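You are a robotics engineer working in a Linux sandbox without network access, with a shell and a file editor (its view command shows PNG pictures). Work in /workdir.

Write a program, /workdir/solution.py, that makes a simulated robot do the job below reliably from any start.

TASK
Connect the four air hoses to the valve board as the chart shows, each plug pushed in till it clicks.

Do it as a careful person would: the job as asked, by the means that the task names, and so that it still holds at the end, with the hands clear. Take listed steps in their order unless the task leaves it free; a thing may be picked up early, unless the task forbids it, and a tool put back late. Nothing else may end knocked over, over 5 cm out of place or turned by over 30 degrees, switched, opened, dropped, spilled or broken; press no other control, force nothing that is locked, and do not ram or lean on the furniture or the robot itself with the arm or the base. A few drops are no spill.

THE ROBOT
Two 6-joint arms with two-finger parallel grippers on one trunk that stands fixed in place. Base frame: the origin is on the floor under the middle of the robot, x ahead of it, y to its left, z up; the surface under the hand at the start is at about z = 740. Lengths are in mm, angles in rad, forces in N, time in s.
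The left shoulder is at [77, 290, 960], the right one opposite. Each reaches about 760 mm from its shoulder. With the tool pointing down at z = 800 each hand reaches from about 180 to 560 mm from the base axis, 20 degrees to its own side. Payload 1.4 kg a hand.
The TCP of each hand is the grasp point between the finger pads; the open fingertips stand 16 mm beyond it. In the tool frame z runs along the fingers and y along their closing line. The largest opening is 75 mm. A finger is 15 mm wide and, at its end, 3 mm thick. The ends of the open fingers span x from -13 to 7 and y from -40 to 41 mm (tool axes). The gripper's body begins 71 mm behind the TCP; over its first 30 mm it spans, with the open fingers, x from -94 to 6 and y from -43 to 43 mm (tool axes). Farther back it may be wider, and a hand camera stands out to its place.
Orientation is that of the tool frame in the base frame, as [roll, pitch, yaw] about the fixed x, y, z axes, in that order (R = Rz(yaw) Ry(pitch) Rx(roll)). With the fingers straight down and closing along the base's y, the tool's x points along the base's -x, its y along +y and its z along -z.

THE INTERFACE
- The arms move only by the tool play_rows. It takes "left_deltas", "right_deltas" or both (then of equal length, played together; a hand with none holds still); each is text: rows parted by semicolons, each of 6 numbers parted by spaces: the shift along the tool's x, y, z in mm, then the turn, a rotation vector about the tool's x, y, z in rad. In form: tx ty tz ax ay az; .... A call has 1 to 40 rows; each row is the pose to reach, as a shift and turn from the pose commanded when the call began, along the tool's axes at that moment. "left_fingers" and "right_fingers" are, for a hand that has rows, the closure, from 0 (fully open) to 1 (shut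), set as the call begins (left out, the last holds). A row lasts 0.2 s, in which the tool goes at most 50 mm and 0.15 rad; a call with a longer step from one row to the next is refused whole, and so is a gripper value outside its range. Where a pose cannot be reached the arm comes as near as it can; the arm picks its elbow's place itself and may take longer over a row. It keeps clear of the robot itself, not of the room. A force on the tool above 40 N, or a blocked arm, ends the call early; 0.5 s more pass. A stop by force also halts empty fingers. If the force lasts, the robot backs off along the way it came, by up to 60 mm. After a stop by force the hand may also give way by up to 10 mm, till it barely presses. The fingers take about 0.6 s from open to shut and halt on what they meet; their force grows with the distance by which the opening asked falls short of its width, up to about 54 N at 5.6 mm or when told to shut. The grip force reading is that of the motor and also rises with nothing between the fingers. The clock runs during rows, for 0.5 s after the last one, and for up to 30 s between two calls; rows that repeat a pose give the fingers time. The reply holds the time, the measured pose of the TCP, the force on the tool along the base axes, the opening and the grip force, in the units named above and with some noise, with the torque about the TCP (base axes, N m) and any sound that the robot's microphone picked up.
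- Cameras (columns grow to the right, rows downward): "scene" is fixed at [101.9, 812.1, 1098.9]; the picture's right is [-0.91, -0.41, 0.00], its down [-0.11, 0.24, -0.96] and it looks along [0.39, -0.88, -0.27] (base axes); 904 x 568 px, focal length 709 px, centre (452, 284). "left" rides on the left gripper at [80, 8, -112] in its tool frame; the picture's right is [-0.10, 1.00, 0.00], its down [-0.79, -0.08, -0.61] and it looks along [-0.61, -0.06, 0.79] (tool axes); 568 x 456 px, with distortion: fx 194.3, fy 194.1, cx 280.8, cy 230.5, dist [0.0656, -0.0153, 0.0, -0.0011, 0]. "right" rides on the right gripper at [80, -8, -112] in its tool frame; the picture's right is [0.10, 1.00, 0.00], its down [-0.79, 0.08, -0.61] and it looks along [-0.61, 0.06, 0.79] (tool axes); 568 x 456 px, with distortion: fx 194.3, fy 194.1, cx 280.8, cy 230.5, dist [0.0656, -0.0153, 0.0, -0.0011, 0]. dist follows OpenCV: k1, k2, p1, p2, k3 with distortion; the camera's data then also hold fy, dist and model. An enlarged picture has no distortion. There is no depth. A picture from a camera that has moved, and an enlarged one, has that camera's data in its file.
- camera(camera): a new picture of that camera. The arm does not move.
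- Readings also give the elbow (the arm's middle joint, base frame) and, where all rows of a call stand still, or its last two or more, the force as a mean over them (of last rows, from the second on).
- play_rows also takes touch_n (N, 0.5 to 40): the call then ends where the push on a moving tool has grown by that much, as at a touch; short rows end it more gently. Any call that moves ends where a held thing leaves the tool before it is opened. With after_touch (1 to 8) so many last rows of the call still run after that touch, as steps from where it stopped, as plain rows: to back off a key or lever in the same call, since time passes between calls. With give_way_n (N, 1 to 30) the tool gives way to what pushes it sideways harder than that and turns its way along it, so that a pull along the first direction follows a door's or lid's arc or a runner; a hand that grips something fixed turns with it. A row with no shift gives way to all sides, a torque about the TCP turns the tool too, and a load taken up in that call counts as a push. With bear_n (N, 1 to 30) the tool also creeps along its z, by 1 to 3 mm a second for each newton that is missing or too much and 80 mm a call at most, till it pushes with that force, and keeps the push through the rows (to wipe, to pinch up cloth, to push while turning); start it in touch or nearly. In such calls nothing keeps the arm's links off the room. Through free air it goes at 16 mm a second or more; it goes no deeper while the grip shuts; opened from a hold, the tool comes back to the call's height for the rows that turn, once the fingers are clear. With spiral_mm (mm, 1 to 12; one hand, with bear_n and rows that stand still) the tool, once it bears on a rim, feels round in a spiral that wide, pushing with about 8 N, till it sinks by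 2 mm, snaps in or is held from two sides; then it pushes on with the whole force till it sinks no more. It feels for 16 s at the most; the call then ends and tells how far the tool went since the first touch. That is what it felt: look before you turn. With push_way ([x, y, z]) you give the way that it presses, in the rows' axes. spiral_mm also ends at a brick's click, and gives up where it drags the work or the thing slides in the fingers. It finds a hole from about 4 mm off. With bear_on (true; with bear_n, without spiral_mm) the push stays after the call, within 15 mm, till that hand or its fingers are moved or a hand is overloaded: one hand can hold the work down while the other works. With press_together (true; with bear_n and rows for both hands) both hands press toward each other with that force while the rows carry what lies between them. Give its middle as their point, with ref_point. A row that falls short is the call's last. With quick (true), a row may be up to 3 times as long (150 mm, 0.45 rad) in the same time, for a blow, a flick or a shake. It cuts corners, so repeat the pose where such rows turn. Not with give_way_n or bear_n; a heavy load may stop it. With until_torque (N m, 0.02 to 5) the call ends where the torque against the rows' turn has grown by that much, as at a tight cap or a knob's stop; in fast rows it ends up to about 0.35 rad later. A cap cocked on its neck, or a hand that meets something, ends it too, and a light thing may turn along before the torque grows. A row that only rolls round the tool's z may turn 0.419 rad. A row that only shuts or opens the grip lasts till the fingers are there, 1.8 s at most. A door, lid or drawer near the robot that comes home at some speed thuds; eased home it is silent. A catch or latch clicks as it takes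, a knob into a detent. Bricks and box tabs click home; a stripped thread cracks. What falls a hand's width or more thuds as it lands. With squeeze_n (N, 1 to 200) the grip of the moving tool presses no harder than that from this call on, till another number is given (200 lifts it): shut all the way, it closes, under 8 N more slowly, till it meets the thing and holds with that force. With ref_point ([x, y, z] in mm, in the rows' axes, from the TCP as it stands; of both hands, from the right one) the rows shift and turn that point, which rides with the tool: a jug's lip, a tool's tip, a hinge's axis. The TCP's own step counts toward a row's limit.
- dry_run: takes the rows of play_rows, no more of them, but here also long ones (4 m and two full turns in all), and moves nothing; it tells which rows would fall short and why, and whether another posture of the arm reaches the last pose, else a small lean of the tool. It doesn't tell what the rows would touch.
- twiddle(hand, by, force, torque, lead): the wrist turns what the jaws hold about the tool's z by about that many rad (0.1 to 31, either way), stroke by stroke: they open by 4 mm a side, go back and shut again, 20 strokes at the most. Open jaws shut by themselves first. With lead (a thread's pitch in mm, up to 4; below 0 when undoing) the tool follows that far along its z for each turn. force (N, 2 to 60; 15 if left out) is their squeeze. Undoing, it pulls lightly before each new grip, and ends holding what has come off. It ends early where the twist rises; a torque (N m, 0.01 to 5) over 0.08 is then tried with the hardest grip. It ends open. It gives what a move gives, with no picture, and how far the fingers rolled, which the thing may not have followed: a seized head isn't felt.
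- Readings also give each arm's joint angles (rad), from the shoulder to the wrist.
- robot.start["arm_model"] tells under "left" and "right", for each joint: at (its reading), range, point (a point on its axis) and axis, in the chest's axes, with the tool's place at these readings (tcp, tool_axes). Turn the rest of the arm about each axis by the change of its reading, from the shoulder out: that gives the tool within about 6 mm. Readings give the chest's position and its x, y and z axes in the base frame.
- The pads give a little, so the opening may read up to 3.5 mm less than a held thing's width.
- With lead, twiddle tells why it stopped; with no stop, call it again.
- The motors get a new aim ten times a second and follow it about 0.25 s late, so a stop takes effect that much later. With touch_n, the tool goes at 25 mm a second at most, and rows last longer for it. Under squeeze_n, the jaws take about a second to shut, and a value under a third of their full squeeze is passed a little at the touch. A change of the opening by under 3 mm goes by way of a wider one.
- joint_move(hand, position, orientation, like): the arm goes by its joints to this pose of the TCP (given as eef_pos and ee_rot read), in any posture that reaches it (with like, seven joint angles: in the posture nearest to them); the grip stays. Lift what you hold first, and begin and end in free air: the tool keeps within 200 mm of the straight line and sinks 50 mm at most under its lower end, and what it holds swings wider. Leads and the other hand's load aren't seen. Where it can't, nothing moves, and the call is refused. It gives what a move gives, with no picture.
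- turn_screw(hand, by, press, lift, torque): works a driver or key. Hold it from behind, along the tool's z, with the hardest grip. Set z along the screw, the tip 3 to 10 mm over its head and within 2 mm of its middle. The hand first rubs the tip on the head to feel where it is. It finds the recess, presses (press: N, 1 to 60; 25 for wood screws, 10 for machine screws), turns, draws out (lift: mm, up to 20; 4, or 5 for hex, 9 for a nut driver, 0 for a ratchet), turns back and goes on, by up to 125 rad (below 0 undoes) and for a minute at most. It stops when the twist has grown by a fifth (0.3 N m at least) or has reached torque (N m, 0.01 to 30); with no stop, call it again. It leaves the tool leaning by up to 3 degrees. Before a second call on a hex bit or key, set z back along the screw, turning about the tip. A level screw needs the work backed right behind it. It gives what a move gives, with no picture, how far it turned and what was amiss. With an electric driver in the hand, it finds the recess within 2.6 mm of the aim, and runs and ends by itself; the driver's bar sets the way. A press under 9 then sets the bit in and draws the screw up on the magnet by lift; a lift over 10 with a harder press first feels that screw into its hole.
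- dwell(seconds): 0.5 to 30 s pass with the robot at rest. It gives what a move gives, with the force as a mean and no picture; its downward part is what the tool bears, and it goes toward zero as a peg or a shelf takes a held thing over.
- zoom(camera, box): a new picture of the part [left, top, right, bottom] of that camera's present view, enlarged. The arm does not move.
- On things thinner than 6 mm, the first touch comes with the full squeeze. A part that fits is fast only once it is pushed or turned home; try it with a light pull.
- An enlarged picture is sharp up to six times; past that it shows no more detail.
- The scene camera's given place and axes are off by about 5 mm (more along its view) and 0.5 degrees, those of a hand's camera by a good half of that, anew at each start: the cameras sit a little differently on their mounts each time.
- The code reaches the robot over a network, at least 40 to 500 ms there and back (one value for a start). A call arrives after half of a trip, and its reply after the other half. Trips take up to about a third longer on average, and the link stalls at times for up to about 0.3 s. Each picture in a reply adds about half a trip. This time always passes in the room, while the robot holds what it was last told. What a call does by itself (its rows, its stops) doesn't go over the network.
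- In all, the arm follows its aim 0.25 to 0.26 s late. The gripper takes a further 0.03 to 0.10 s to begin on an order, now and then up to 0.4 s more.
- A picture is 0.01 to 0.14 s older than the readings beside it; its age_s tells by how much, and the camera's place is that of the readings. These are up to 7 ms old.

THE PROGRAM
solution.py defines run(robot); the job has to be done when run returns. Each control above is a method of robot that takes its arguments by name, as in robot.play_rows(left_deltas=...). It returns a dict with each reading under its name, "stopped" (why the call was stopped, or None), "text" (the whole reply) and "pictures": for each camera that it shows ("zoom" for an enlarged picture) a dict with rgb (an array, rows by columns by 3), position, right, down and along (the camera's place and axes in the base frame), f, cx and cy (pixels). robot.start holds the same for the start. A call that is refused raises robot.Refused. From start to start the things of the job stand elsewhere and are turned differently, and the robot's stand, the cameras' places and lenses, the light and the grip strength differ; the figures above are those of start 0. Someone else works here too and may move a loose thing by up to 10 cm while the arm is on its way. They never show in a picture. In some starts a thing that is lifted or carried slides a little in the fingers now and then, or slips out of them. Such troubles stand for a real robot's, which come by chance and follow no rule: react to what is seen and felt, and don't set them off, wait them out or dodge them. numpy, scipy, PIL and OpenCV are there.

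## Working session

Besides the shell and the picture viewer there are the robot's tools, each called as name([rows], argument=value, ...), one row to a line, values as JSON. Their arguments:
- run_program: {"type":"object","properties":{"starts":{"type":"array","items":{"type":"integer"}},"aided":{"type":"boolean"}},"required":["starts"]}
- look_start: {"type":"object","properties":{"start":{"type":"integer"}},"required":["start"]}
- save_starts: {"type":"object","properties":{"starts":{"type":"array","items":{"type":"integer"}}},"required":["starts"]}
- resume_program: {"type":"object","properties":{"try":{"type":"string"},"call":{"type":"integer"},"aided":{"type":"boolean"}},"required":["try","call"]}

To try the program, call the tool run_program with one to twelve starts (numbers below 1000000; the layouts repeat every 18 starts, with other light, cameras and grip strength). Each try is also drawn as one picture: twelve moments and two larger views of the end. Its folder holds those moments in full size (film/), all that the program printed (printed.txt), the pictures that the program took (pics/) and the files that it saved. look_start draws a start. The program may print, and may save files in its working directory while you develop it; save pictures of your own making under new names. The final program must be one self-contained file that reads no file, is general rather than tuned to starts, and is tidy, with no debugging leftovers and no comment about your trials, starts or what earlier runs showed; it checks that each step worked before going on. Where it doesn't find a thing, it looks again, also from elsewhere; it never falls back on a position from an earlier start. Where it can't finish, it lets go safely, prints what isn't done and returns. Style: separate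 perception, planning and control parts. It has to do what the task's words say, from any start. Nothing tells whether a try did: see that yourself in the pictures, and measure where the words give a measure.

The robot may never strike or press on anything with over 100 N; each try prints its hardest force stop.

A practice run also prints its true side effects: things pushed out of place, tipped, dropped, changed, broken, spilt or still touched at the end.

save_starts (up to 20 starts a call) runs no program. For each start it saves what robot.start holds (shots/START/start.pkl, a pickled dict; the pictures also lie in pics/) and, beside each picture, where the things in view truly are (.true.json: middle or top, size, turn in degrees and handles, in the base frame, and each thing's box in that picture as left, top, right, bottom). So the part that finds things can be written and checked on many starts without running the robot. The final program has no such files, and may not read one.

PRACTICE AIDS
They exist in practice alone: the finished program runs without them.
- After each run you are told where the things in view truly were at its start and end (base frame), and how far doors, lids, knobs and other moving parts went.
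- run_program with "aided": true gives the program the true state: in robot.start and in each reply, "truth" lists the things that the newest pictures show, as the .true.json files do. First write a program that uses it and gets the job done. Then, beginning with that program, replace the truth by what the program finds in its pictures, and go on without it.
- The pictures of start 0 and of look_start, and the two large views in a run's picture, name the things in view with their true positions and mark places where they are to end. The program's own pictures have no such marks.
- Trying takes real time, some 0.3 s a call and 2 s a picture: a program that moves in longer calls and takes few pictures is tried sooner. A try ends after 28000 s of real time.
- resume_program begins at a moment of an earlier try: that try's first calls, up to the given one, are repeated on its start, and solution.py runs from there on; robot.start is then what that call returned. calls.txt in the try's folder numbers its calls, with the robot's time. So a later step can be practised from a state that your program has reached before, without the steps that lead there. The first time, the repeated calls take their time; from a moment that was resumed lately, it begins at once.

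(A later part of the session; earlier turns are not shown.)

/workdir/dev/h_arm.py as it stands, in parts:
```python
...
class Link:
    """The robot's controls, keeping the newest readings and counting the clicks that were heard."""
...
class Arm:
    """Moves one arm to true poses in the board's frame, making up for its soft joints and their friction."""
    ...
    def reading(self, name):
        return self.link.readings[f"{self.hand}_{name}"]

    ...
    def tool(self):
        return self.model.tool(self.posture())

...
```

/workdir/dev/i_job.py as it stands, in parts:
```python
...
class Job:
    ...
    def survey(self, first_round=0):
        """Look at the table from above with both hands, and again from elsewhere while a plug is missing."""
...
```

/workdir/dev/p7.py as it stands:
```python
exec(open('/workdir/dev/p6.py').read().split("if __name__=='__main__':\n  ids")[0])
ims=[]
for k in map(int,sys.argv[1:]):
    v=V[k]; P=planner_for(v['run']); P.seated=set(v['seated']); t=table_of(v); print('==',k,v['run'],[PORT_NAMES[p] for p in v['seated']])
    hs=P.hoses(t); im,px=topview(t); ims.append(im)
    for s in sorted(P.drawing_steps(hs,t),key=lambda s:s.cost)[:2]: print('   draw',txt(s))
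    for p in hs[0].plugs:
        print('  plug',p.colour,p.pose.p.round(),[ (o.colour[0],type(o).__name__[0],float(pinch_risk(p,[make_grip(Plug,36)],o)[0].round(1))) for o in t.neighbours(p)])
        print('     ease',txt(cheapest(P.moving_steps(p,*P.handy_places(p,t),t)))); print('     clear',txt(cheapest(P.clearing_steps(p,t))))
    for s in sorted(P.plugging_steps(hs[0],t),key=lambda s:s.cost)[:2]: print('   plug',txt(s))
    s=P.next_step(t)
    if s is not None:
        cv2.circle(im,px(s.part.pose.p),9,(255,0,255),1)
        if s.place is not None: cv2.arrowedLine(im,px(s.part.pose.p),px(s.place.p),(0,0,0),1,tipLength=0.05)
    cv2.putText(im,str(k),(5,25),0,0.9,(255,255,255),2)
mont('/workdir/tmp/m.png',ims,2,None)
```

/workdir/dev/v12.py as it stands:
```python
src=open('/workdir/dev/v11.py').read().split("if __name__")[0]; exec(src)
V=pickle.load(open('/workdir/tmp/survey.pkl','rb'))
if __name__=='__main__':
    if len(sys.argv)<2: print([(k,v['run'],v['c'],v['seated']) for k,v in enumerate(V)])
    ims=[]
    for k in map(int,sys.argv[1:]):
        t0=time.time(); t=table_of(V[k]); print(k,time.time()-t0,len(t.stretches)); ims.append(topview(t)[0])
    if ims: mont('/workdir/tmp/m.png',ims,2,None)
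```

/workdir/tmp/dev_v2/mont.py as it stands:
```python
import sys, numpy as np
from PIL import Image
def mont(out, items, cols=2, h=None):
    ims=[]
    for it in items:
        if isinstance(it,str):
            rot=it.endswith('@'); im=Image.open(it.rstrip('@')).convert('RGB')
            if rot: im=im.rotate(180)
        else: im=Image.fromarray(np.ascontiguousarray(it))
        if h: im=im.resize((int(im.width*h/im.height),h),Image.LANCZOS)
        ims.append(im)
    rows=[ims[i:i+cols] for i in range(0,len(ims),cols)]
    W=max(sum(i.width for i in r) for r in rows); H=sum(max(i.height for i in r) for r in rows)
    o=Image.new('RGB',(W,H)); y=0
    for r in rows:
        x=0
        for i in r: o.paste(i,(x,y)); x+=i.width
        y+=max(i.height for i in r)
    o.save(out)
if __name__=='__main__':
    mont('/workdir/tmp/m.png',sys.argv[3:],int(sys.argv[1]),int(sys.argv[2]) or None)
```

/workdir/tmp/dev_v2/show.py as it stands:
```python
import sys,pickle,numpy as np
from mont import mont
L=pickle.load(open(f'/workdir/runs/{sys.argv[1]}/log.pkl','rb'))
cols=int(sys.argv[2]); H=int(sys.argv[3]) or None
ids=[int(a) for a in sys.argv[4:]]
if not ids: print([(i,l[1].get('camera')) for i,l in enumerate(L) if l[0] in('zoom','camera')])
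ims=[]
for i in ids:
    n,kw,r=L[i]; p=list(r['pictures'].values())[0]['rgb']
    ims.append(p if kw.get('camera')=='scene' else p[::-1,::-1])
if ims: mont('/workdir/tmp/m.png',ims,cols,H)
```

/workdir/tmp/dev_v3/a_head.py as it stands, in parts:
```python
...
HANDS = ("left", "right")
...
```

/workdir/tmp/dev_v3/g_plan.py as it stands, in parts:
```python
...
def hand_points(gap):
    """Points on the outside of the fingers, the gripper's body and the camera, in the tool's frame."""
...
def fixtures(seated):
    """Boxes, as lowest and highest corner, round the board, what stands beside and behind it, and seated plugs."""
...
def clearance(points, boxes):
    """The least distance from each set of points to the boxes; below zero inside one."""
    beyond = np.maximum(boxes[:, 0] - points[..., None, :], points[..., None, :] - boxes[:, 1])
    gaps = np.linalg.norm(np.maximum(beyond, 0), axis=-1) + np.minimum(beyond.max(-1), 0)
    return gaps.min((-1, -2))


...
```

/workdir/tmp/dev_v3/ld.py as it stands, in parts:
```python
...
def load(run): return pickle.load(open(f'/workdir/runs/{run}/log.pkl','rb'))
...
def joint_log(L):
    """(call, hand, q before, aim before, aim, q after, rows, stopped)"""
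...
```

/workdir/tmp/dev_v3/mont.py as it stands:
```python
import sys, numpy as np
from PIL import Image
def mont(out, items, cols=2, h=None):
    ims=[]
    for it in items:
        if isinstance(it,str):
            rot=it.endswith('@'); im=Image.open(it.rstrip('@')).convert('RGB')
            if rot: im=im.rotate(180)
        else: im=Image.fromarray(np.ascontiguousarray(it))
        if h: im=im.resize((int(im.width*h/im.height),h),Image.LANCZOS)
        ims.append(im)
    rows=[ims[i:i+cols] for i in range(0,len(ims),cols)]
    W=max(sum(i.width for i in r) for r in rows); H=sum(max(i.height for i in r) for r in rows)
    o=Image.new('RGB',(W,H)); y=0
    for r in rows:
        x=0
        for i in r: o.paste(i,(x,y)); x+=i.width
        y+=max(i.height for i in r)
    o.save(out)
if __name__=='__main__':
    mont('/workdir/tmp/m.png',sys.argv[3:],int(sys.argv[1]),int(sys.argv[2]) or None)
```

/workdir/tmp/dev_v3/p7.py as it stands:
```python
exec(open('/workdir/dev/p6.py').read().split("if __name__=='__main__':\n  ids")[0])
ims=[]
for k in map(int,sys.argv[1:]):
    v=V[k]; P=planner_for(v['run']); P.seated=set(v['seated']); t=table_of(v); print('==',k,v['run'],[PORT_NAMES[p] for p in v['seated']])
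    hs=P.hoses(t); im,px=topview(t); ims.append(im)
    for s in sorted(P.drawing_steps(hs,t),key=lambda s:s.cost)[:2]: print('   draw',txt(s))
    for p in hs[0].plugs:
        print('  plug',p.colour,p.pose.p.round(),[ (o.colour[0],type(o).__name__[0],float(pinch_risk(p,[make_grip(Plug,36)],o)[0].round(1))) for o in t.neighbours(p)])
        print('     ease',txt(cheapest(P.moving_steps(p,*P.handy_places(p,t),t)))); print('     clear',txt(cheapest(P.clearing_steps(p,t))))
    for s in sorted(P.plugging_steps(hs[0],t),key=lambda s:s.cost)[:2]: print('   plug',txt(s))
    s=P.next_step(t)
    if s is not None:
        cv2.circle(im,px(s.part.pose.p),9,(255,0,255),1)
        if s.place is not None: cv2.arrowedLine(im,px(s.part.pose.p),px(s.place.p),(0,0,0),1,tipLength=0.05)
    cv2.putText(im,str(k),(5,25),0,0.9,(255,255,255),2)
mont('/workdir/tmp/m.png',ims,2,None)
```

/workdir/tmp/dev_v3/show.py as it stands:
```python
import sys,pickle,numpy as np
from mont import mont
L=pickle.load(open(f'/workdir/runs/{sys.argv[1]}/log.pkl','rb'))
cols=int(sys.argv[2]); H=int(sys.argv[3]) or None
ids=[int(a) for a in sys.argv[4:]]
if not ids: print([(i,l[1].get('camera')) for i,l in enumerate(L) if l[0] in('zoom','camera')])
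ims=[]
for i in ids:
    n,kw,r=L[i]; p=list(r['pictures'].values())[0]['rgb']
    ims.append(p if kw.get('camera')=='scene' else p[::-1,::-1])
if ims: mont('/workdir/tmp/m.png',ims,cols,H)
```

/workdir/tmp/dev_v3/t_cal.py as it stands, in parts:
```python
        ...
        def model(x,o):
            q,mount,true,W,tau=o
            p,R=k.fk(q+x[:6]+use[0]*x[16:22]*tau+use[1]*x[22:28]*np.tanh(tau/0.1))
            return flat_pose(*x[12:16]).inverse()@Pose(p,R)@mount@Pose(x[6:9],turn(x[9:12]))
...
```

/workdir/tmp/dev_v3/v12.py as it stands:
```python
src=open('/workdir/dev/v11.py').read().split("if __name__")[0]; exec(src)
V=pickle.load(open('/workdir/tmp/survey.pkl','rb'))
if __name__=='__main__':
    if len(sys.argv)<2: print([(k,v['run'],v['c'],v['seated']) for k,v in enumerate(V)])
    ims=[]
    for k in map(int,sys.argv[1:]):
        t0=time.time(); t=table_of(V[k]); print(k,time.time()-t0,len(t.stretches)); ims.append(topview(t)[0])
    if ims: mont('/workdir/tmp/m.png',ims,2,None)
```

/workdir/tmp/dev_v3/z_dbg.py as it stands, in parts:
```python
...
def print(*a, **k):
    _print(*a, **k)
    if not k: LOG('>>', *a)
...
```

View /workdir/runs/024_start42/film/02_73s.png

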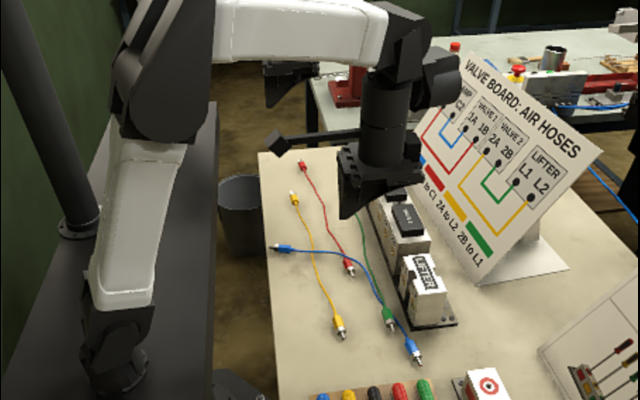

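```bash
cd /workdir/dev; cat > r5.py <<'E'
"""commanded vs measured"""
exec(open('/workdir/dev/ld.py').read())
run=sys.argv[1]; L=load(run); notes=pickle.load(open(f'/workdir/runs/{run}/notes.pkl','rb')); plan=[n for n in notes if n[1]=='plan'][0]
class R: start=L[0][2]
link=Link(R); arms={h:Arm(link,h) for h in HANDS}
for a in arms.values(): a.model.values=plan[4][a.hand]
ch,J=joint_log(L); lo,hi=map(int,sys.argv[2:4])
for i,h,q0,a0,a1,q1,n,st in J:
    if lo<=i<=hi:
        m=arms[h].model; print(i,h,'rows',n,'dt %.1f'%(L[i][2]['clock']-L[i-1][2].get('clock',0)),'aim',m.tool(a1).p.round(1),'is',m.tool(q1).p.round(1),'q',q1.round(2),'dq',((a1-q1)*1000).round(),L[i][2][h+'_contact_force'],st and 'STOP')
E
python3 r5.py 024_start42 214 222; python3 r5.py 024_start42 157 165; python3 r5.py 024_start39 128 140; python3 show.py 024_start42 2 0 12 17 26 48; python3 - <<'E'
import pickle
L=pickle.load(open('/workdir/runs/024_start42/log.pkl','rb'))
print(L[219][2]['text'][:900]); print(L[219][1])
E
```

```text
214 left rows 10 dt 433.0 aim [-199.7  394.8  241.8] is [-202.1  393.1  240. ] q [-0.32  0.03  1.81  1.34  1.62 -0.34] dq [  3.  12. -19.   9.   5. -12.] [-3.1, -1.1, -1.6] None
215 right rows 15 dt 3.8 aim [-44.7 193.6  67.3] is [-33.9 191.9  87.1] q [ 0.95  1.07  0.95  0.4   1.68 -0.08] dq [ 14.  19.  33. -31.  -9. -12.] [0.0, 1.0, 1.5] None
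217 right rows 7 dt 440.0 aim [-24.1 189.4  33.3] is [-26.  191.5  61.2] q [0.93 1.13 0.92 0.36 1.76 0.21] dq [ -3.  52.   9. -53.   6.  10.] [-11.3, -11.5, 7.3] None
219 right rows 19 dt 442.3 aim [-27.2 190.4  35.5] is [-33.9 184.6  17.8] q [0.94 1.2  0.93 0.34 1.76 0.21] dq [ -6. -34.  20. -38. -14. -14.] [-1.0, -0.5, 1.2] STOP
221 right rows 1 dt 0.9 aim [-33.9 184.6  17.8] is [-34.4 185.   17.9] q [0.94 1.2  0.93 0.34 1.76 0.21] dq [-1.  0.  0. -0. -0. -0.] [-1.1, -0.6, -0.2] None
222 right rows 6 dt 2.0 aim [-33.9 184.6  17.8] is [-34.8 185.6  18.5] q [0.94 1.21 0.93 0.35 1.76 0.21] dq [-2. -1.  6. -5.  0.  3.] [-1.5, 0.0, 0.5] None
157 left rows 5 dt 318.1 aim [-38.7 240.5  32.7] is [-37.6 242.8  41.3] q [ 0.17  0.64  1.79  0.64  1.37 -1.17] dq [  2.  22.   3. -15. -12. -16.] [-0.5, 0.1, 1.8] None
159 left rows 14 dt 321.7 aim [-32.4 243.9  36.9] is [-39.6 245.1  32.6] q [ 0.16  0.66  1.8   0.62  1.37 -1.17] dq [  0.  -9.  -5. -15.  -1.  -3.] [1.8, 0.2, -0.3] None
160 left rows 14 dt 3.4 aim [-27.6 242.9  39.5] is [-37.5 243.7  34.6] q [ 0.17  0.65  1.8   0.62  1.37 -1.17] dq [ -3.  -9.  -6. -24.  -2.  -3.] [-0.7, 0.3, -0.1] None
161 left rows 14 dt 3.5 aim [-24.6 243.2  40.2] is [-37.  244.9  35. ] q [ 0.16  0.65  1.8   0.62  1.37 -1.18] dq [ -1.  -9.  -6. -35.  -2.  -1.] [-0.8, 0.2, -0.2] None
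162 left rows 8 dt 2.2 aim [-30.7 241.2   6.6] is [-39.1 241.3  29.5] q [ 0.17  0.66  1.81  0.6   1.35 -1.17] dq [   4.   57.   13. -105.   17.   11.] [-6.2, 2.3, 13.0] None
163 left rows 6 dt 0.9 aim [-30.7 241.2   6.6] is [-35.8 240.   21.4] q [ 0.16  0.68  1.81  0.56  1.34 -1.18] dq [  5.  38.   7. -66.  24.  14.] [-1.7, -0.3, 0.8] STOP
165 left rows 1 dt 0.8 aim [-35.8 240.   21.4] is [-36.  240.1  21.5] q [ 0.16  0.68  1.82  0.56  1.34 -1.18] dq [ 0.  1. -1.  0.  0.  0.] [-1.0, 0.4, -0.1] None
128 left rows 17 dt 4.2 aim [-200.6  207.9   82.1] is [-201.6  209.1   86.3] q [ 0.41  0.01  2.45  0.55  1.34 -1.09] dq [ -7.  21.  -0. -14. -16. -18.] [0.9, 0.5, 1.1] None
130 left rows 5 dt 273.5 aim [-201.   210.6   38.2] is [-199.   210.3   42.4] q [ 0.4   0.16  2.52  0.33  1.34 -1.08] dq [ -8.  16.   6. -16. -13.  10.] [-0.4, -0.8, 1.8] None
132 left rows 13 dt 277.9 aim [-194.7  208.9   35.9] is [-196.   210.4   36. ] q [ 0.4   0.19  2.53  0.29  1.34 -1.1 ] dq [ 2.  2. -2. -6. -1.  3.] [-1.5, 0.5, 0.2] None
133 left rows 8 dt 2.3 aim [-204.   207.6    7.7] is [-201.4  210.3   17.5] q [ 0.4   0.26  2.55  0.21  1.34 -1.09] dq [  6.  41.  12. -53. -12.  10.] [-1.1, 1.9, 13.1] None
134 left rows 6 dt 2.0 aim [-204.   207.6    7.7] is [-198.6  210.2   17.4] q [ 0.4   0.26  2.55  0.2   1.34 -1.09] dq [  7.  40.  12. -42. -17.  11.] [0.5, 1.3, 12.6] None
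135 left rows 7 dt 2.1 aim [-189.9  205.9   78.4] is [-194.6  208.1   71.7] q [ 0.4   0.06  2.47  0.46  1.34 -1.09] dq [ -8. -15. -17.  19. -14. -12.] [-0.2, -0.8, -2.5] None
136 left rows 8 dt 2.3 aim [-187.1  322.    52.4] is [-189.9  318.9   50.5] q [-0.08  0.14  2.5   0.52  1.31 -1.67] dq [ -8.   6. -19.  18.   7. -15.] [-2.9, -1.8, 0.5] None
137 left rows 6 dt 1.8 aim [-194.8  316.6   11.4] is [-194.3  318.1   18.1] q [-0.08  0.26  2.55  0.36  1.31 -1.67] dq [ -6.  24.  14. -43. -16.  -6.] [0.0, -0.4, 3.8] STOP
139 left rows 1 dt 0.8 aim [-194.3  318.1   18.1] is [-194.4  318.1   18.2] q [-0.08  0.26  2.55  0.36  1.31 -1.67] dq [ 0.  1. -0. -0. -0.  0.] [-0.1, -0.5, 1.8] None
140 left rows 6 dt 2.3 aim [-194.3  318.1   18.1] is [-198.2  318.    18.6] q [-0.08  0.26  2.55  0.38  1.31 -1.67] dq [ -0.   2.  -0. -18.  -2.  -1.] [-0.3, 0.5, 2.5] None
clock: 442.3
left_eef_pos: [272.0, 392.8, 979.6]
left_ee_rot: [3.107, -0.047, 3.123]
left_contact_force: [-0.3, 1.1, 0.4]
left_ft_torque: [0.03, 0.0, 0.02]
left_finger_gap: 0.0
left_gripper_force: 42.8
left_joint angles: [-0.316, 0.03, 0.0, 1.808, 1.337, 1.618, -0.335]
left_elbow: [86.0, 308.9, 1223.9]
right_eef_pos: [443.6, 186.6, 759.4]
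right_ee_rot: [-3.122, 0.688, -2.473]
right_contact_force: [-1.0, -0.5, 1.2]
right_ft_torque: [0.07, 0.02, 0.02]
right_finger_gap: 32.8
right_gripper_force: 0.0
right_joint angles: [0.939, 1.204, 0.0, 0.932, 0.34, 1.759, 0.211]
right_elbow: [216.9, -85.0, 1055.1]
right joints allow a turn about the tool's z of: [1.745, -2.269]
chest position: [-0.1, -0.0, 960.1]
chest axes: [[1.0, 0.0, 0.0001], [0.0, 1.0, 0.0001], [-0.0001, -0.0001, 1.0]]
stops so far: 2, the hardest at 40 N
stopped in row 4 (right hand): the force on the tool passed its limit at 40 N (
{'right_deltas': '26.68256 0.56953 8.06127 0.00903 0.05420 -0.01578; 53.50284 0.60576 14.84727 0.01845 0.10822 -0.03197; 19.51184 2.10159 4.24263 -0.00592 0.04057 -0.02361; -14.19285 2.77554 -8.42674 -0.02892 -0.02791 -0.01671; -47.45509 2.64625 -23.15791 -0.05050 -0.09717 -0.01127; -17.91336 2.80045 -9.96186 -0.03139 -0.03557 -0.01603; 11.99168 2.32182 1.60570 -0.01115 0.02542 -0.02195; 42.15030 1.19660 11.54158 0.01018 0.08577 -0.02902; 2.61396 2.54027 -1.83391 -0.01759 0.00643 -0.01998; -36.42649 2.77721 -18.01902 -0.04347 -0.07400 -0.01292; -2.99939 2.64118 -3.97418 -0.02141 -0.00499 -0.01885; 30.81805 1.69505 8.00679 0.00205 0.06321 -0.02623; 2.61396 2.54027 -1.83391 -0.01759 0.00643 -0.01998; -25.33714 2.82061 -13.10847 -0.03627 -0.05091 -0.01474; -2.99939 2.64118 -3.97418 -0.02141 -0.00499 -0.01885; 19.51184 2.10159 4.24263 -0.00592 0.04057 -0.02361; -14.19285 2.77554 -8.42674 -0.02892 -0.02791 -0.01671; -0.19403 2.59354 -2.89687 -0.01951 0.00072 -0.01941; -0.19403 2.59354 -2.89687 -0.01951 0.00072 -0.01941', 'right_fingers': np.float64(0.5684963348567924)}Traceback (most recent call last):
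  File "/workdir/dev/show.py", line 9, in <module>
    n,kw,r=L[i]; p=list(r['pictures'].values())[0]['rgb']
                   ~~~~~~~~~~~~~~~~~~~~~~~~~~~~^^^
IndexError: list index out of range
```

View /workdir/tmp/m.png

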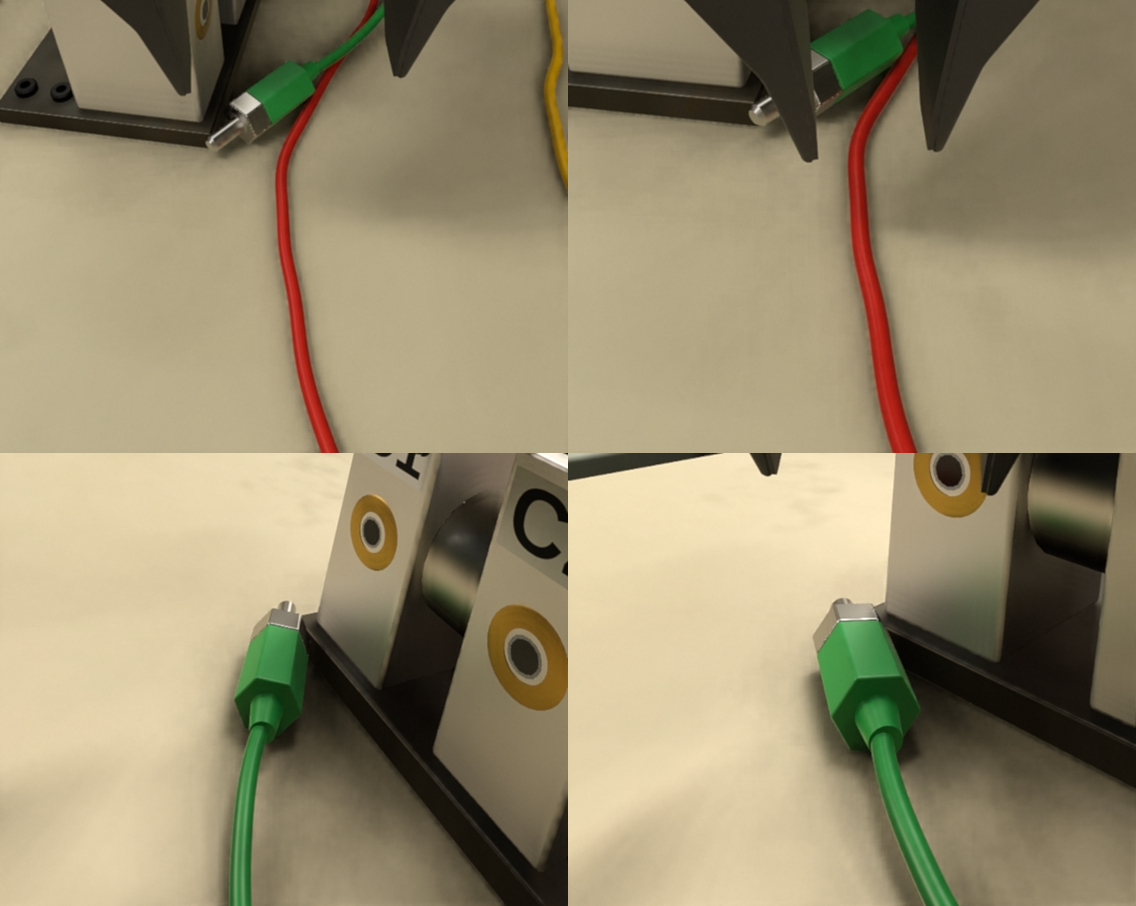

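```bash
cd /workdir/dev; cat > r6.py <<'E'
"""room of concave and hull finger models at the snaps"""
exec(open('/workdir/dev/ld.py').read())
def hull(gap):
    t=np.linspace(0,1,30)
    return np.concatenate([np.c_[-4-90*t, s*(gap/2+2.5+26.5*t*w), 16-87*t] for s in(-1,1) for w in (0,1)])
for run in sys.argv[1:]:
    try: L=load(run); notes=pickle.load(open(f'/workdir/runs/{run}/notes.pkl','rb')); plan=[n for n in notes if n[1]=='plan'][0]
    except Exception as e: print(run,e); continue
    class R: start=L[0][2]
    link=Link(R); arms={h:Arm(link,h) for h in HANDS}
    for a in arms.values(): a.model.values=plan[4][a.hand]
    out=[]
    for c,(n,kw,r) in enumerate(L):
        if n=='play_rows' and 'heard: snap' in r['text']:
            h=[x for x in kw if 'deltas' in x][0].split('_')[0]; link.readings=r; a=arms[h]; t=a.tool; gap=a.reading('finger_gap')
            B=fixtures(())[:2]
            out.append('%.0f:%.1f/%.1f'%(np.degrees(np.arcsin(t.R[0,2])),clearance(t(hand_points(gap)),B),clearance(t(hull(gap)),B)))
    print(run,' '.join(out))
E
python3 r6.py $(ls /workdir/runs | grep -E '^0(18|19|2)'); grep -h "room" /workdir/runs/02*/dbg.txt | awk '{print $3}' | sort -n | head -20 | tr '\n' ' '
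```

```text
018_start1 34:10.2/3.2 36:8.1/1.1 38:12.1/6.6 35:9.5/2.4 36:7.2/0.2 32:5.2/-1.1 37:10.6/4.0 29:4.4/-1.5
018_start2 38:10.4/4.8 42:13.9/11.7 36:8.4/1.5 36:8.9/1.9 36:12.3/5.8 36:10.9/4.4 36:9.2/2.4 36:10.8/4.0
018_start4 35:8.9/2.2 38:11.5/5.9 42:8.7/6.2 30:6.1/0.0 36:10.4/3.9 35:9.5/2.6 35:10.2/3.2 36:8.4/1.9
018_start5 35:11.0/4.4 36:8.0/2.0 42:15.9/13.7 42:9.2/6.9 35:9.5/2.3 36:7.4/0.6 38:11.4/5.7
019_start5 list index out of range
020_start5 list index out of range
021_start0 35:6.9/-0.1 36:12.1/5.7 36:9.6/3.0 37:5.0/-0.7
021_start12 30:4.9/-1.9 34:9.2/2.1 36:9.0/2.4 36:10.9/4.0 36:11.7/5.1 42:8.8/6.9 37:10.9/4.7 35:8.9/2.0
021_start14 30:8.8/1.8 36:6.5/0.1 35:8.9/2.2 38:5.0/0.7 36:11.5/5.0 34:8.3/1.4 37:6.8/0.7 27:5.9/-0.9
021_start16 36:12.1/5.2 36:10.1/3.2 35:8.5/1.5 37:8.5/3.7 36:8.8/2.2 30:6.4/-0.4
021_start5 34:10.0/3.5 36:7.4/0.7 36:9.5/2.7 35:9.5/2.4 37:5.5/0.3 35:9.9/3.3 35:8.0/1.0 38:8.5/2.9
021_start8 35:11.6/4.9 35:6.7/-0.2 37:12.7/5.9 36:10.2/3.4 35:9.2/2.1 36:12.7/6.4 35:10.6/3.0 35:10.7/3.8
022_start14 list index out of range
023_start0 37:13.7/8.0 36:9.9/3.1 37:12.2/5.9 37:12.2/6.6 36:11.1/4.1 43:13.6/12.0 38:12.3/6.6 36:11.5/4.7
023_start16 37:9.8/3.3 37:12.1/5.8 38:11.5/6.2 38:12.0/6.3 37:8.2/1.9 37:11.9/5.8 39:9.9/4.7 32:8.1/1.2
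024_start37 30:6.2/-0.7 36:9.2/2.3 36:9.1/2.4 36:11.2/4.6 37:11.4/5.0 37:11.8/5.8 38:10.5/4.6 37:10.5/4.5
024_start38 38:12.3/6.9 37:10.4/4.0 38:9.1/3.4 37:13.0/7.0 37:11.3/5.4 42:14.1/11.9 38:11.8/6.1 36:9.2/2.3
024_start39 36:12.6/6.1
024_start40 36:12.1/5.3 29:4.1/-1.7 38:14.2/9.4 38:11.4/5.7 36:13.7/7.0 36:9.7/2.8 36:12.6/5.7 36:12.7/6.7
024_start42 39:10.2/5.1 41:13.6/10.6 37:13.2/7.1 36:12.4/5.9 35:11.0/3.9 37:14.5/8.3
024_start43 36:12.3/5.7 37:7.3/1.2 37:11.9/5.5 38:11.6/6.5 36:11.1/4.4 37:8.4/2.6 37:12.0/6.0 32:9.2/1.5
-4.602344778123728 0.2982738911503944 3.068022241889374 3.466580099799929 3.4862330768858634 4.951214466443277 5.086973301223603 5.308244916355292 5.483405223320897 5.51332477028868 5.57698161155642 5.6782224710982305 5.812255778235571 6.291431695081091 6.463916984802662 6.654945580367553 6.824323136338509 6.839991931650642 6.869852969443047 6.898892041459376 
```

```bash
cd /workdir/dev; python3 p7.py 15 16 17 18 19; python3 st.py 024_start37 024_start38 024_start40 024_start43
```

```text
== 15 024_start39 []
   draw left blue Plug [-151.  260.] -> (array([-115.,  318.]), 90) grip [15.  0.  0.] gap 26 cost 2.0
   draw left blue Plug [-151.  260.] -> (array([-115.,  318.]), 90) grip [ 15.   0. 180.] gap 26 cost 2.0
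  plug green [ -51. -184.    7.] []
     ease right green Plug [ -51. -184.] -> (array([ -80., -200.]), -62) grip [15.  0.  0.] gap 26 cost 0.6
     clear None
  plug green [-89. 152.   7.] [('b', 'S', 0.0), ('b', 'S', 0.0), ('b', 'S', 0.0), ('b', 'S', 0.0), ('b', 'S', 0.0), ('b', 'S', 0.0), ('b', 'S', 0.0), ('b', 'S', 0.0), ('b', 'S', 0.0), ('b', 'S', 0.0)]
     ease left green Plug [-89. 152.] -> (array([-80., 200.]), 95) grip [ 15.   0. 180.] gap 26 cost 0.4
     clear None
   plug right green Plug [ -51. -184.] -> L1 grip [36.  0.  8.] gap 29 cost 0.2
   plug left green Plug [ -51. -184.] -> 2B grip [36.  0.  0.] gap 26 cost 2.5
== 16 024_start39 ['L1']
   draw left blue Plug [-150.  261.] -> (array([-125.,  318.]), 90) grip [ 15.   0. 180.] gap 26 cost 8.0
   draw left red Plug [-197.  209.] -> (array([-190.,  318.]), 90) grip [ 15.   0. 180.] gap 26 cost 8.0
  plug green [-99. 125.   7.] [('y', 'P', 0.0), ('b', 'S', 0.0), ('b', 'S', 0.0), ('b', 'S', 0.7), ('b', 'S', 1.0), ('b', 'S', 1.0), ('b', 'S', 1.0), ('b', 'S', 1.0), ('b', 'S', 0.0)]
     ease left green Plug [-99. 125.] -> (array([-80., 120.]), 43) grip [15.  0.  0.] gap 26 cost 24.8
     clear left blue Stretch [-124.  168.] -> (array([-160.,  182.]), -75) grip [15.  0.  0.] gap 15 cost 2.0
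   plug left green Plug [-99. 125.] -> 2B grip [36.  8. -8.] gap 29 cost 24.3
   plug right green Plug [-99. 125.] -> 2B grip [36.  8. -8.] gap 29 cost 24.3
== 17 024_start39 ['L1']
   draw left yellow Plug [-144.  119.] -> (array([-160.,  318.]), 90) grip [ 15.   0. 180.] gap 26 cost 8.0
   draw left red Plug [-198.  209.] -> (array([-185.,  318.]), 90) grip [ 15.   0. 180.] gap 26 cost 8.0
  plug green [-98. 125.   7.] [('y', 'P', 0.0), ('b', 'S', 0.0), ('b', 'S', 0.1), ('b', 'S', 0.0), ('b', 'S', 0.5), ('b', 'S', 0.7), ('b', 'S', 0.8), ('b', 'S', 0.8), ('b', 'S', 0.7), ('b', 'S', 0.8), ('b', 'S', 1.0), ('b', 'S', 0.0), ('b', 'S', 1.0)]
     ease left green Plug [-98. 125.] -> (array([-80., 120.]), 48) grip [15.  0.  0.] gap 22 cost 12.9
     clear left blue Stretch [-114.  129.] -> (array([-151.,  140.]), 78) grip [ 15.   9. 180.] gap 10 cost 4.1
   plug right green Plug [-98. 125.] -> 2B grip [36.  0.  0.] gap 22 cost 12.4
   plug left green Plug [-98. 125.] -> 2B grip [30.  0.  0.] gap 22 cost 12.9
== 18 024_start39 ['L1']
   draw left red Plug [-197.  209.] -> (array([-190.,  318.]), 90) grip [ 15.   0. 180.] gap 26 cost 8.0
   draw left red Plug [-197.  209.] -> (array([-190.,  318.]), 90) grip [0. 0. 0.] gap 26 cost 8.4
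  plug green [-98. 125.   7.] [('b', 'S', 0.0), ('b', 'S', 0.0), ('b', 'S', 0.7), ('b', 'S', 0.0), ('b', 'S', 0.6), ('b', 'S', 0.8), ('b', 'S', 0.8), ('b', 'S', 0.8), ('b', 'S', 0.8), ('b', 'S', 1.0), ('b', 'S', 0.0), ('b', 'S', 1.0), ('b', 'S', 1.0)]
     ease left green Plug [-98. 125.] -> (array([-80., 120.]), 48) grip [15.  0.  0.] gap 22 cost 22.0
     clear left blue Stretch [-114.  127.] -> (array([-151.,  138.]), 78) grip [15. -9.  0.] gap 10 cost 4.6
   plug right green Plug [-98. 125.] -> 2B grip [36.  0.  0.] gap 22 cost 21.6
   plug left green Plug [-98. 125.] -> 2B grip [30.  0.  0.] gap 22 cost 22.1
== 19 024_start39 ['L1']
  plug green [-98. 125.   7.] [('b', 'S', 0.0), ('b', 'S', 0.0), ('b', 'S', 0.0), ('b', 'S', 0.4), ('b', 'S', 0.6), ('b', 'S', 0.7), ('b', 'S', 0.6), ('b', 'S', 0.6), ('b', 'S', 0.8), ('b', 'S', 1.0), ('b', 'S', 0.0), ('b', 'S', 1.0)]
     ease left green Stretch [-117.   12.] -> (array([-145.,   26.]), 57) grip [ 15.   0. 180.] gap 15 cost 10.6
     clear left blue Stretch [-114.  128.] -> (array([-151.,  139.]), 78) grip [15. -9.  0.] gap 10 cost 4.0
   plug right green Plug [-98. 125.] -> 2B grip [36.  0.  0.] gap 22 cost 14.2
   plug left green Plug [-98. 125.] -> 2B grip [30.  0.  0.] gap 22 cost 14.6
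== 024_start37
  50 r green  P  -48. -181. >L1        c  0.9 [30 0 8 g29 c0.8] gap15.5 H.70 r snap P12.8
  80 l green  P  -57.  129. >2B        c  0.0 [36 0 0 g26 c0.0] gap15.5 H.70 rr snap P12.6
 115 l blue   P  -83.  102. >-90,318   c -6.0 [15 0 180 g26 c0.0] gap15.5 
 138 l yellow P -186.  203. >-145,318  c -6.0 [15 0 180 g26 c0.0] gap15.6 
 159 l red    P -191.   92. >-185,318  c -6.0 [15 0 180 g26 c0.0] gap15.5 
 180 l blue   P  -93.  -18. >1A        c  0.0 [36 0 0 g26 c0.0] gap15.5 H.68 r snap P12.4
 211 l blue   P  -97.  335. >C2        c  0.0 [36 0 0 g26 c0.0] gap15.5 H.64 rr snap P12.2
 243 l yellow P -125.  -20. >2A        c  2.5 [36 0 0 g26 c0.0] gap15.5 H.67 r snap P12.4
 274 r yellow P -159.  236. >L2        c  0.0 [36 8 0 g26 c0.3] gap15.4 H.70 r snap P12.6
 304 l red    P -174.  -20. >1B        c  0.0 [36 0 0 g26 c0.0] gap15.5 H.66 r snap P12.6
 334 l red    P -188.  279. >C1        c  0.5 [36 8 -8 g29 c0.5] gap14.1 H.77 rr snap P12.6
== 024_start38
  50 l blue   P  -25.   83. >-85,318   c -4.8 [28 -10 0 g26 c1.4] gap15.2 
  72 r green  P  -37. -203. >L1        c  0.5 [36 8 8 g29 c0.5] gap13.3 H.76 r snap P12.6
 102 l green  P  -69.  119. >2B        c  0.0 [36 0 0 g26 c0.0] gap15.5 H.67 r snap P12.5
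 133 l red    P -172.  129. >-165,318  c -6.0 [15 0 180 g26 c0.0] gap15.5 
 154 l yellow P -106.  170. >-130,318  c -3.1 [15 -10 0 g22 c5.5] gap15.2 
 175 l blue   P  -89.  -24. >1A        c  0.0 [36 0 0 g26 c0.0] gap15.5 H.66 rrr snap P12.3
 214 l blue   P  -93.  334. >C2        c  0.0 [36 8 0 g26 c0.3] gap15.2 H.62 r snap P12.4
 244 l yellow P -118.  -22. >2A        c  2.5 [36 0 0 g26 c0.0] gap15.5 H.67 r snap P12.6
 275 r yellow P -143.  244. >L2        c  0.0 [42 8 0 g22 c3.3] gap15.2 H.74 r snap P12.2
 307 l red    P -153.  -20. >1B        c  0.0 [36 0 0 g26 c0.0] gap15.5 H.65 r snap P12.7
 338 l red    P -169.  287. >C1        c  0.0 [36 0 0 g26 c0.0] gap15.5 H.67 r snap P12.8
== 024_start40
  50 r green  P  -64. -163. >L1        c  0.9 [36 0 16 g32 c0.9] gap15.4 H.74 r snap P12.7
  82 l green  P  -76.  129. >2B        c  0.0 [36 0 0 g26 c0.0] gap15.4 H.65 r snap P12.1
 116 l blue   P -105.  250. >-100,318  c -6.0 [15 0 0 g26 c0.0] gap15.9 
 138 l yellow P -167.  228. >-190,318  c -6.0 [15 0 0 g26 c0.0] gap15.9 
 159 l blue   P -100.  -21. >1A        c  1.5 [36 16 0 g22 c6.5] gap14.3  {stopped in row 8 (left hand): the held thing left the tool; } !!the blue hose slipped out.
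 181 l blue   P -104.  -13. >1A        c  1.2 [36 16 0 g26 c2.3] gap14.9 H.68 r snap P12.4
 214 l blue   P -107.  339. >C2        c  0.0 [36 0 0 g26 c0.0] gap15.4 H.63 r snap P12.2
 250 l yellow S -161.  144. >-125,154  c  5.5 [15 0 0 g15 c0.0] gap2.2 
 273 l red    P -161.   91. >-90,318   c -1.2 [15 -10 165 g32 c4.3] gap13.8 
 294 l red    P  -68.  248. >-90,318   c -5.2 [15 0 0 g26 c0.0] gap15.7 
 316 l red    P  -90.  -22. >1B        c  0.0 [36 0 0 g26 c0.0] gap15.4 H.72 rr snap P12.5
 352 l red    P -106.  295. >C1        c  0.0 [36 0 0 g26 c0.0] gap15.4 H.68 r snap P13.
 384 l yellow P -141.   -8. >2A        c  8.5 [36 0 0 g26 c0.0] gap15.4 H.69 r snap P12.7
 415 r yellow P -190.  230. >L2        c  0.0 [36 8 0 g26 c0.3] gap15.4 H.73 r snap P12.5
== 024_start43
  50 r green  P  -52. -125. >L1        c  1.7 [36 0 24 g36 c2.0] gap15.4 H.70 r snap P12.8
  82 l yellow P -101.  206. >-125,318  c  8.0 [15 0 0 g26 c0.0] gap15.8 
 103 l red    P -193.  137. >-190,318  c  8.0 [15 0 180 g26 c0.0] gap15.6 
 124 l green  P  -61.  129. >2B        c 14.8 [36 0 -24 g36 c15.1] gap13.6 H.78 rr snap P12.6
 157 l blue   P  -89.  126. >-85,318   c -6.0 [15 0 0 g26 c0.0] gap15.6 
 178 l blue   P  -91.  -21. >1A        c  0.0 [36 0 0 g26 c0.0] gap15.5 H.69 r snap P12.8
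 208 l blue   P  -88.  333. >C2        c  0.0 [36 -8 -16 g32 c1.2] gap15.1 H.69 r snap P12.5
 239 l yellow P -121.  -22. >2A        c  2.5 [36 0 0 g26 c0.0] gap15.5 H.65 r snap P12.3
 269 r yellow P -143.  245. >L2        c  0.0 [36 0 0 g26 c0.0] gap15.6 H.75 r snap P12.4
 301 l red    P -193.  -20. >1B        c  0.0 [36 0 0 g26 c0.0] gap15.5 H.68 r snap P12.5
 332 l red    P -194.  277. >C1        c  0.9 [30 0 -8 g29 c0.7] gap15.5 H.65 r snap P12.3
```

View /workdir/tmp/m.png

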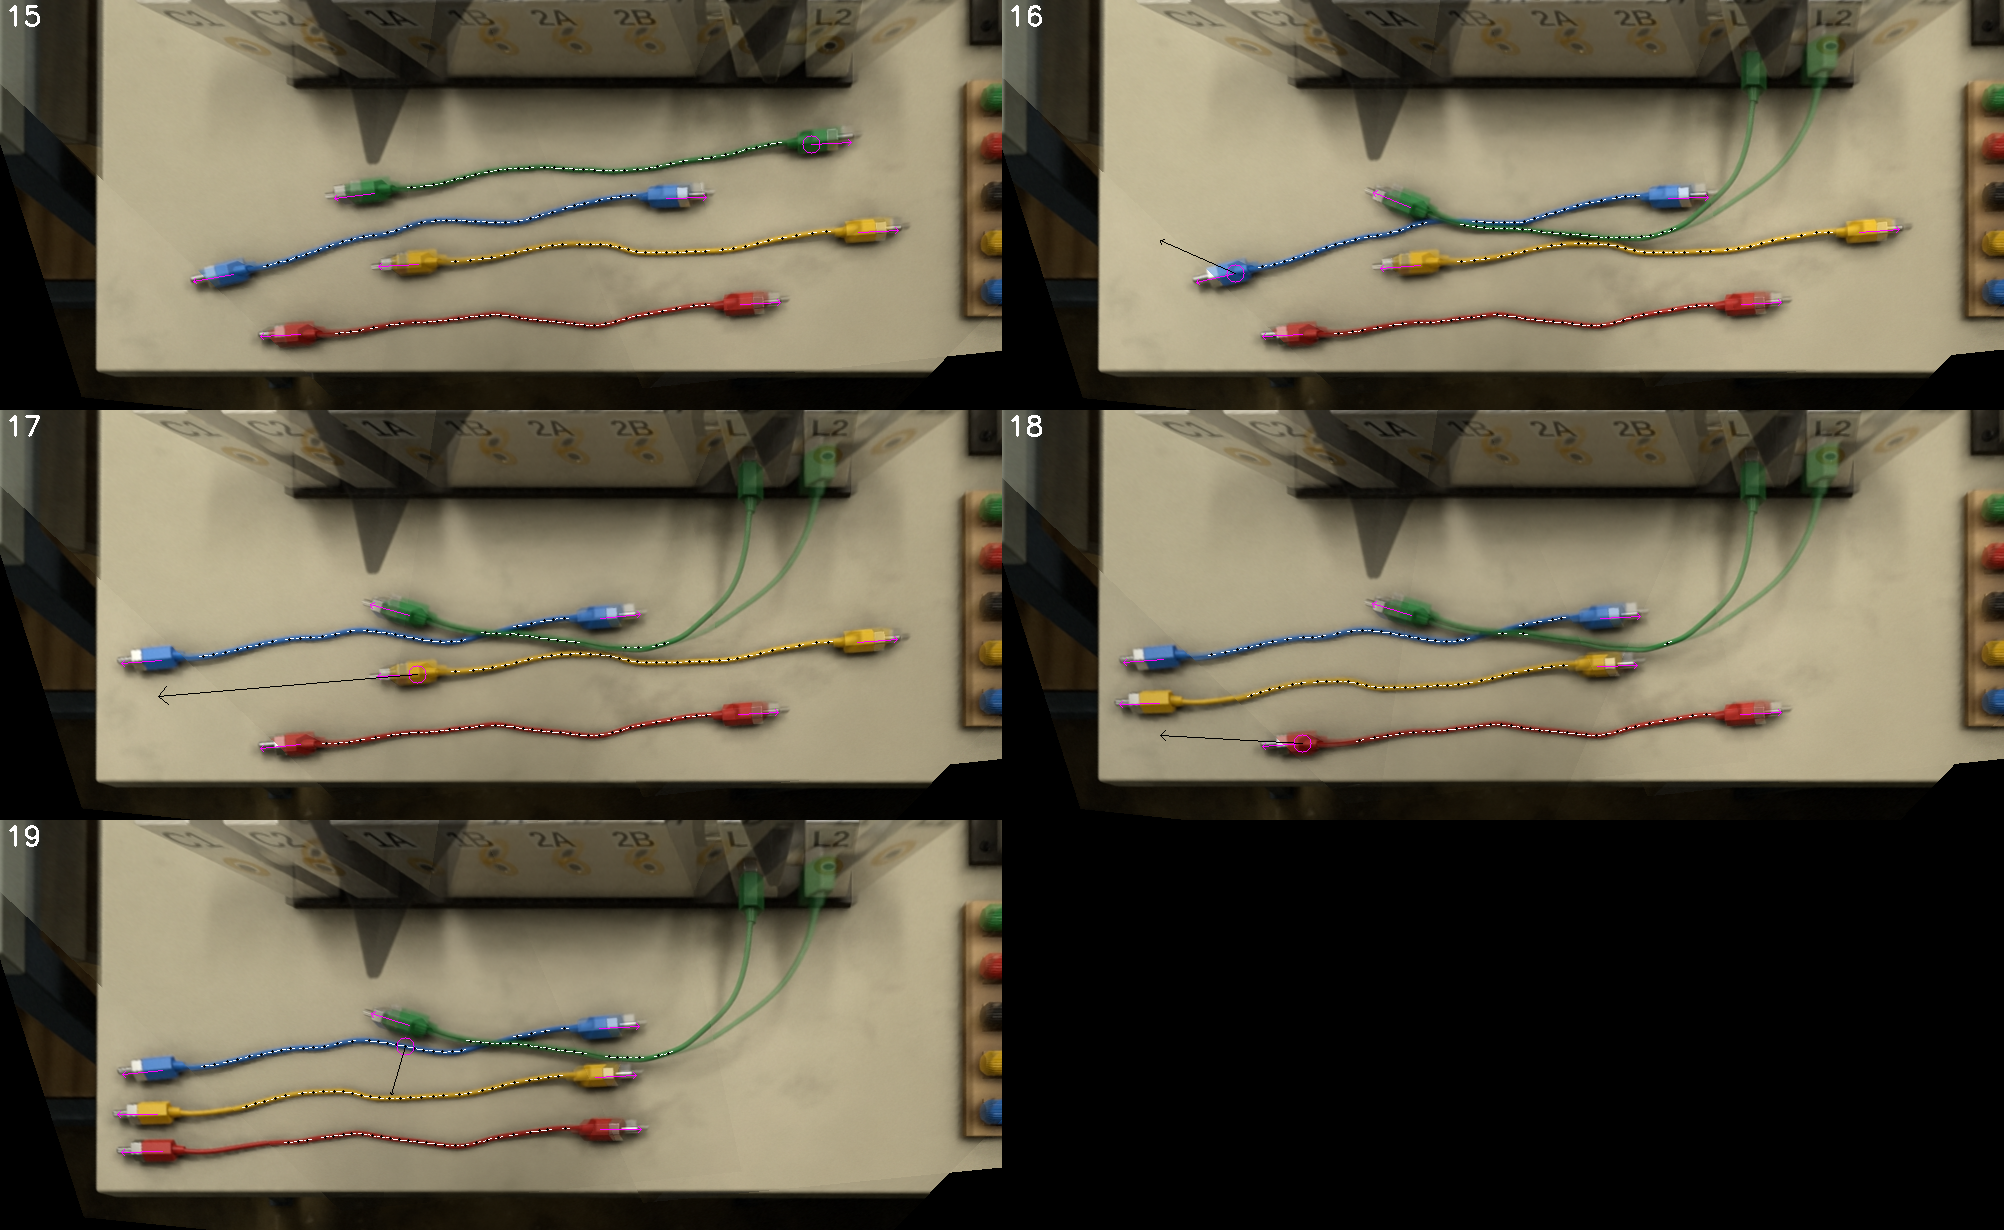

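```bash
cd /workdir/dev; cat > r7.py <<'E'
"""room of concave and hull finger models at the picks"""
exec(open('/workdir/dev/r6.py').read().split('for run')[0])
for run in sys.argv[1:]:
    try: L=load(run); notes=pickle.load(open(f'/workdir/runs/{run}/notes.pkl','rb')); plan=[n for n in notes if n[1]=='plan'][0]
    except Exception as e: continue
    class R: start=L[0][2]
    link=Link(R); arms={h:Arm(link,h) for h in HANDS}
    for a in arms.values(): a.model.values=plan[4][a.hand]
    for l in open(f'/workdir/runs/{run}/dbg.txt'):
        w=l.split()
        if w[1]=='down':
            n,kw,r=L[int(w[0])]; h=[x for x in kw if 'deltas' in x][0].split('_')[0]; link.readings=r; a=arms[h]; t=a.tool; gap=a.reading('finger_gap'); B=fixtures(())
            c=clearance(t(hull(gap)),B)
            if c<9: print(run,'%.1f/%.1f'%(clearance(t(hand_points(gap)),B),c),t.p.round(),l.strip())
E
python3 r7.py $(ls /workdir/runs | grep -E '^0(18|19|2)'); cp ../tmp/survey.pkl ../tmp/survey_a.pkl; cp ../tmp/close.pkl ../tmp/close_a.pkl;  python3 v9.py 021_start12 023_start16 021_start8 021_start14; python3 - <<'E'
import pickle
V=pickle.load(open('/workdir/tmp/survey.pkl','rb')); print([(k,v['run']) for k,v in enumerate(V) if k==0 or V[k-1]['run']!=v['run']])
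open('/workdir/tmp/ks','w').write(' '.join(str(k) for k,v in enumerate(V) if k==0 or V[k-1]['run']!=v['run']))
E
python3 v12.py $(cat ../tmp/ks)
```

```text
018_start1 5.9/6.1 [ -44. -178.   16.] 57   down [ 0.3  2.3 -0.1] [ 0.1 -0.2  0.1] F [-0.3, 0.5, 4.8] gap 29.4 0.1
018_start2 5.3/1.0 [-29.  78.  18.] 89   down [0.7 0.4 0.1] [-0.3  0.3 -0.1] F [-5.4, 4.0, 3.7] gap 26.2 0.6
018_start5 6.2/1.2 [ -28. -224.   20.] 123   down [-2.8 -1.   0.9] [-1.1  0.3  0.1] F [-8.6, -0.4, 9.9] gap 28.7 0.6
021_start0 10.7/4.8 [-58. 102.  16.] 262   down [-1.4  0.3  1.5] [-0.1  0.1 -0. ] F [-0.3, -0.1, 6.9] gap 25.8 0.1
021_start12 14.9/7.5 [ -51. -128.   16.] 56   down [-1.9 -0.1 -0.5] [-0.2  0.   0.1] F [-1.7, -1.6, 5.6] gap 32.5 0.2
021_start12 18.3/5.6 [-45. 117.  16.] 92   down [ 3.9 -3.3 -0.4] [-0.5 -1.  -0.1] F [1.4, 0.1, 2.8] gap 26.5 0.1
021_start5 13.9/-1.6 [-38. 105.  16.] 91   down [0.7 0.8 0.3] [-0.2 -0.1  0.2] F [-1.5, -1.1, 5.5] gap 26.6 0.0
024_start37 5.4/4.6 [ -44. -179.   16.] 57   down [ 0.   1.4 -0.9] [ 0.  -0.   0.2] F [-0.2, -0.9, 4.8] gap 29.5 0.1
024_start38 6.9/-3.0 [-31.  84.  19.] 58   down [-3.7  1.2 -1.4] [0.8 0.9 0. ] F [-6.9, 4.4, 3.0] gap 25.9 0.0
024_start42 18.6/1.4 [-39. 241.  30.] 162   down [-4.9 -2.8 12.3] [-0.7  0.8 -0.2] F [-6.2, 2.3, 13.0] gap 14.0 0.0
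024_start42 17.2/7.3 [-45. 268.  17.] 187   down [-1.6 -0.8 -0.1] [0.1 0.  0.2] F [-1.0, 0.1, 6.7] gap 15.2 0.4
024_start42 7.9/3.8 [-33. 190.  18.] 249   down [-1.2 -2.5  0.2] [-0.3  0.2 -0. ] F [-4.5, -4.4, 5.6] gap 28.6 0.0
024_start43 19.8/6.6 [ -51. -119.   17.] 57   down [ 0.5  1.2 -0.1] [0.  0.  0.1] F [-1.0, 0.7, 6.2] gap 35.8 0.0
105 55
[(0, '021_start12'), (13, '023_start16'), (28, '021_start8'), (39, '021_start14')]
0 2.781290054321289 125
13 3.128772258758545 116
28 2.9966678619384766 136
39 3.0925350189208984 134
```

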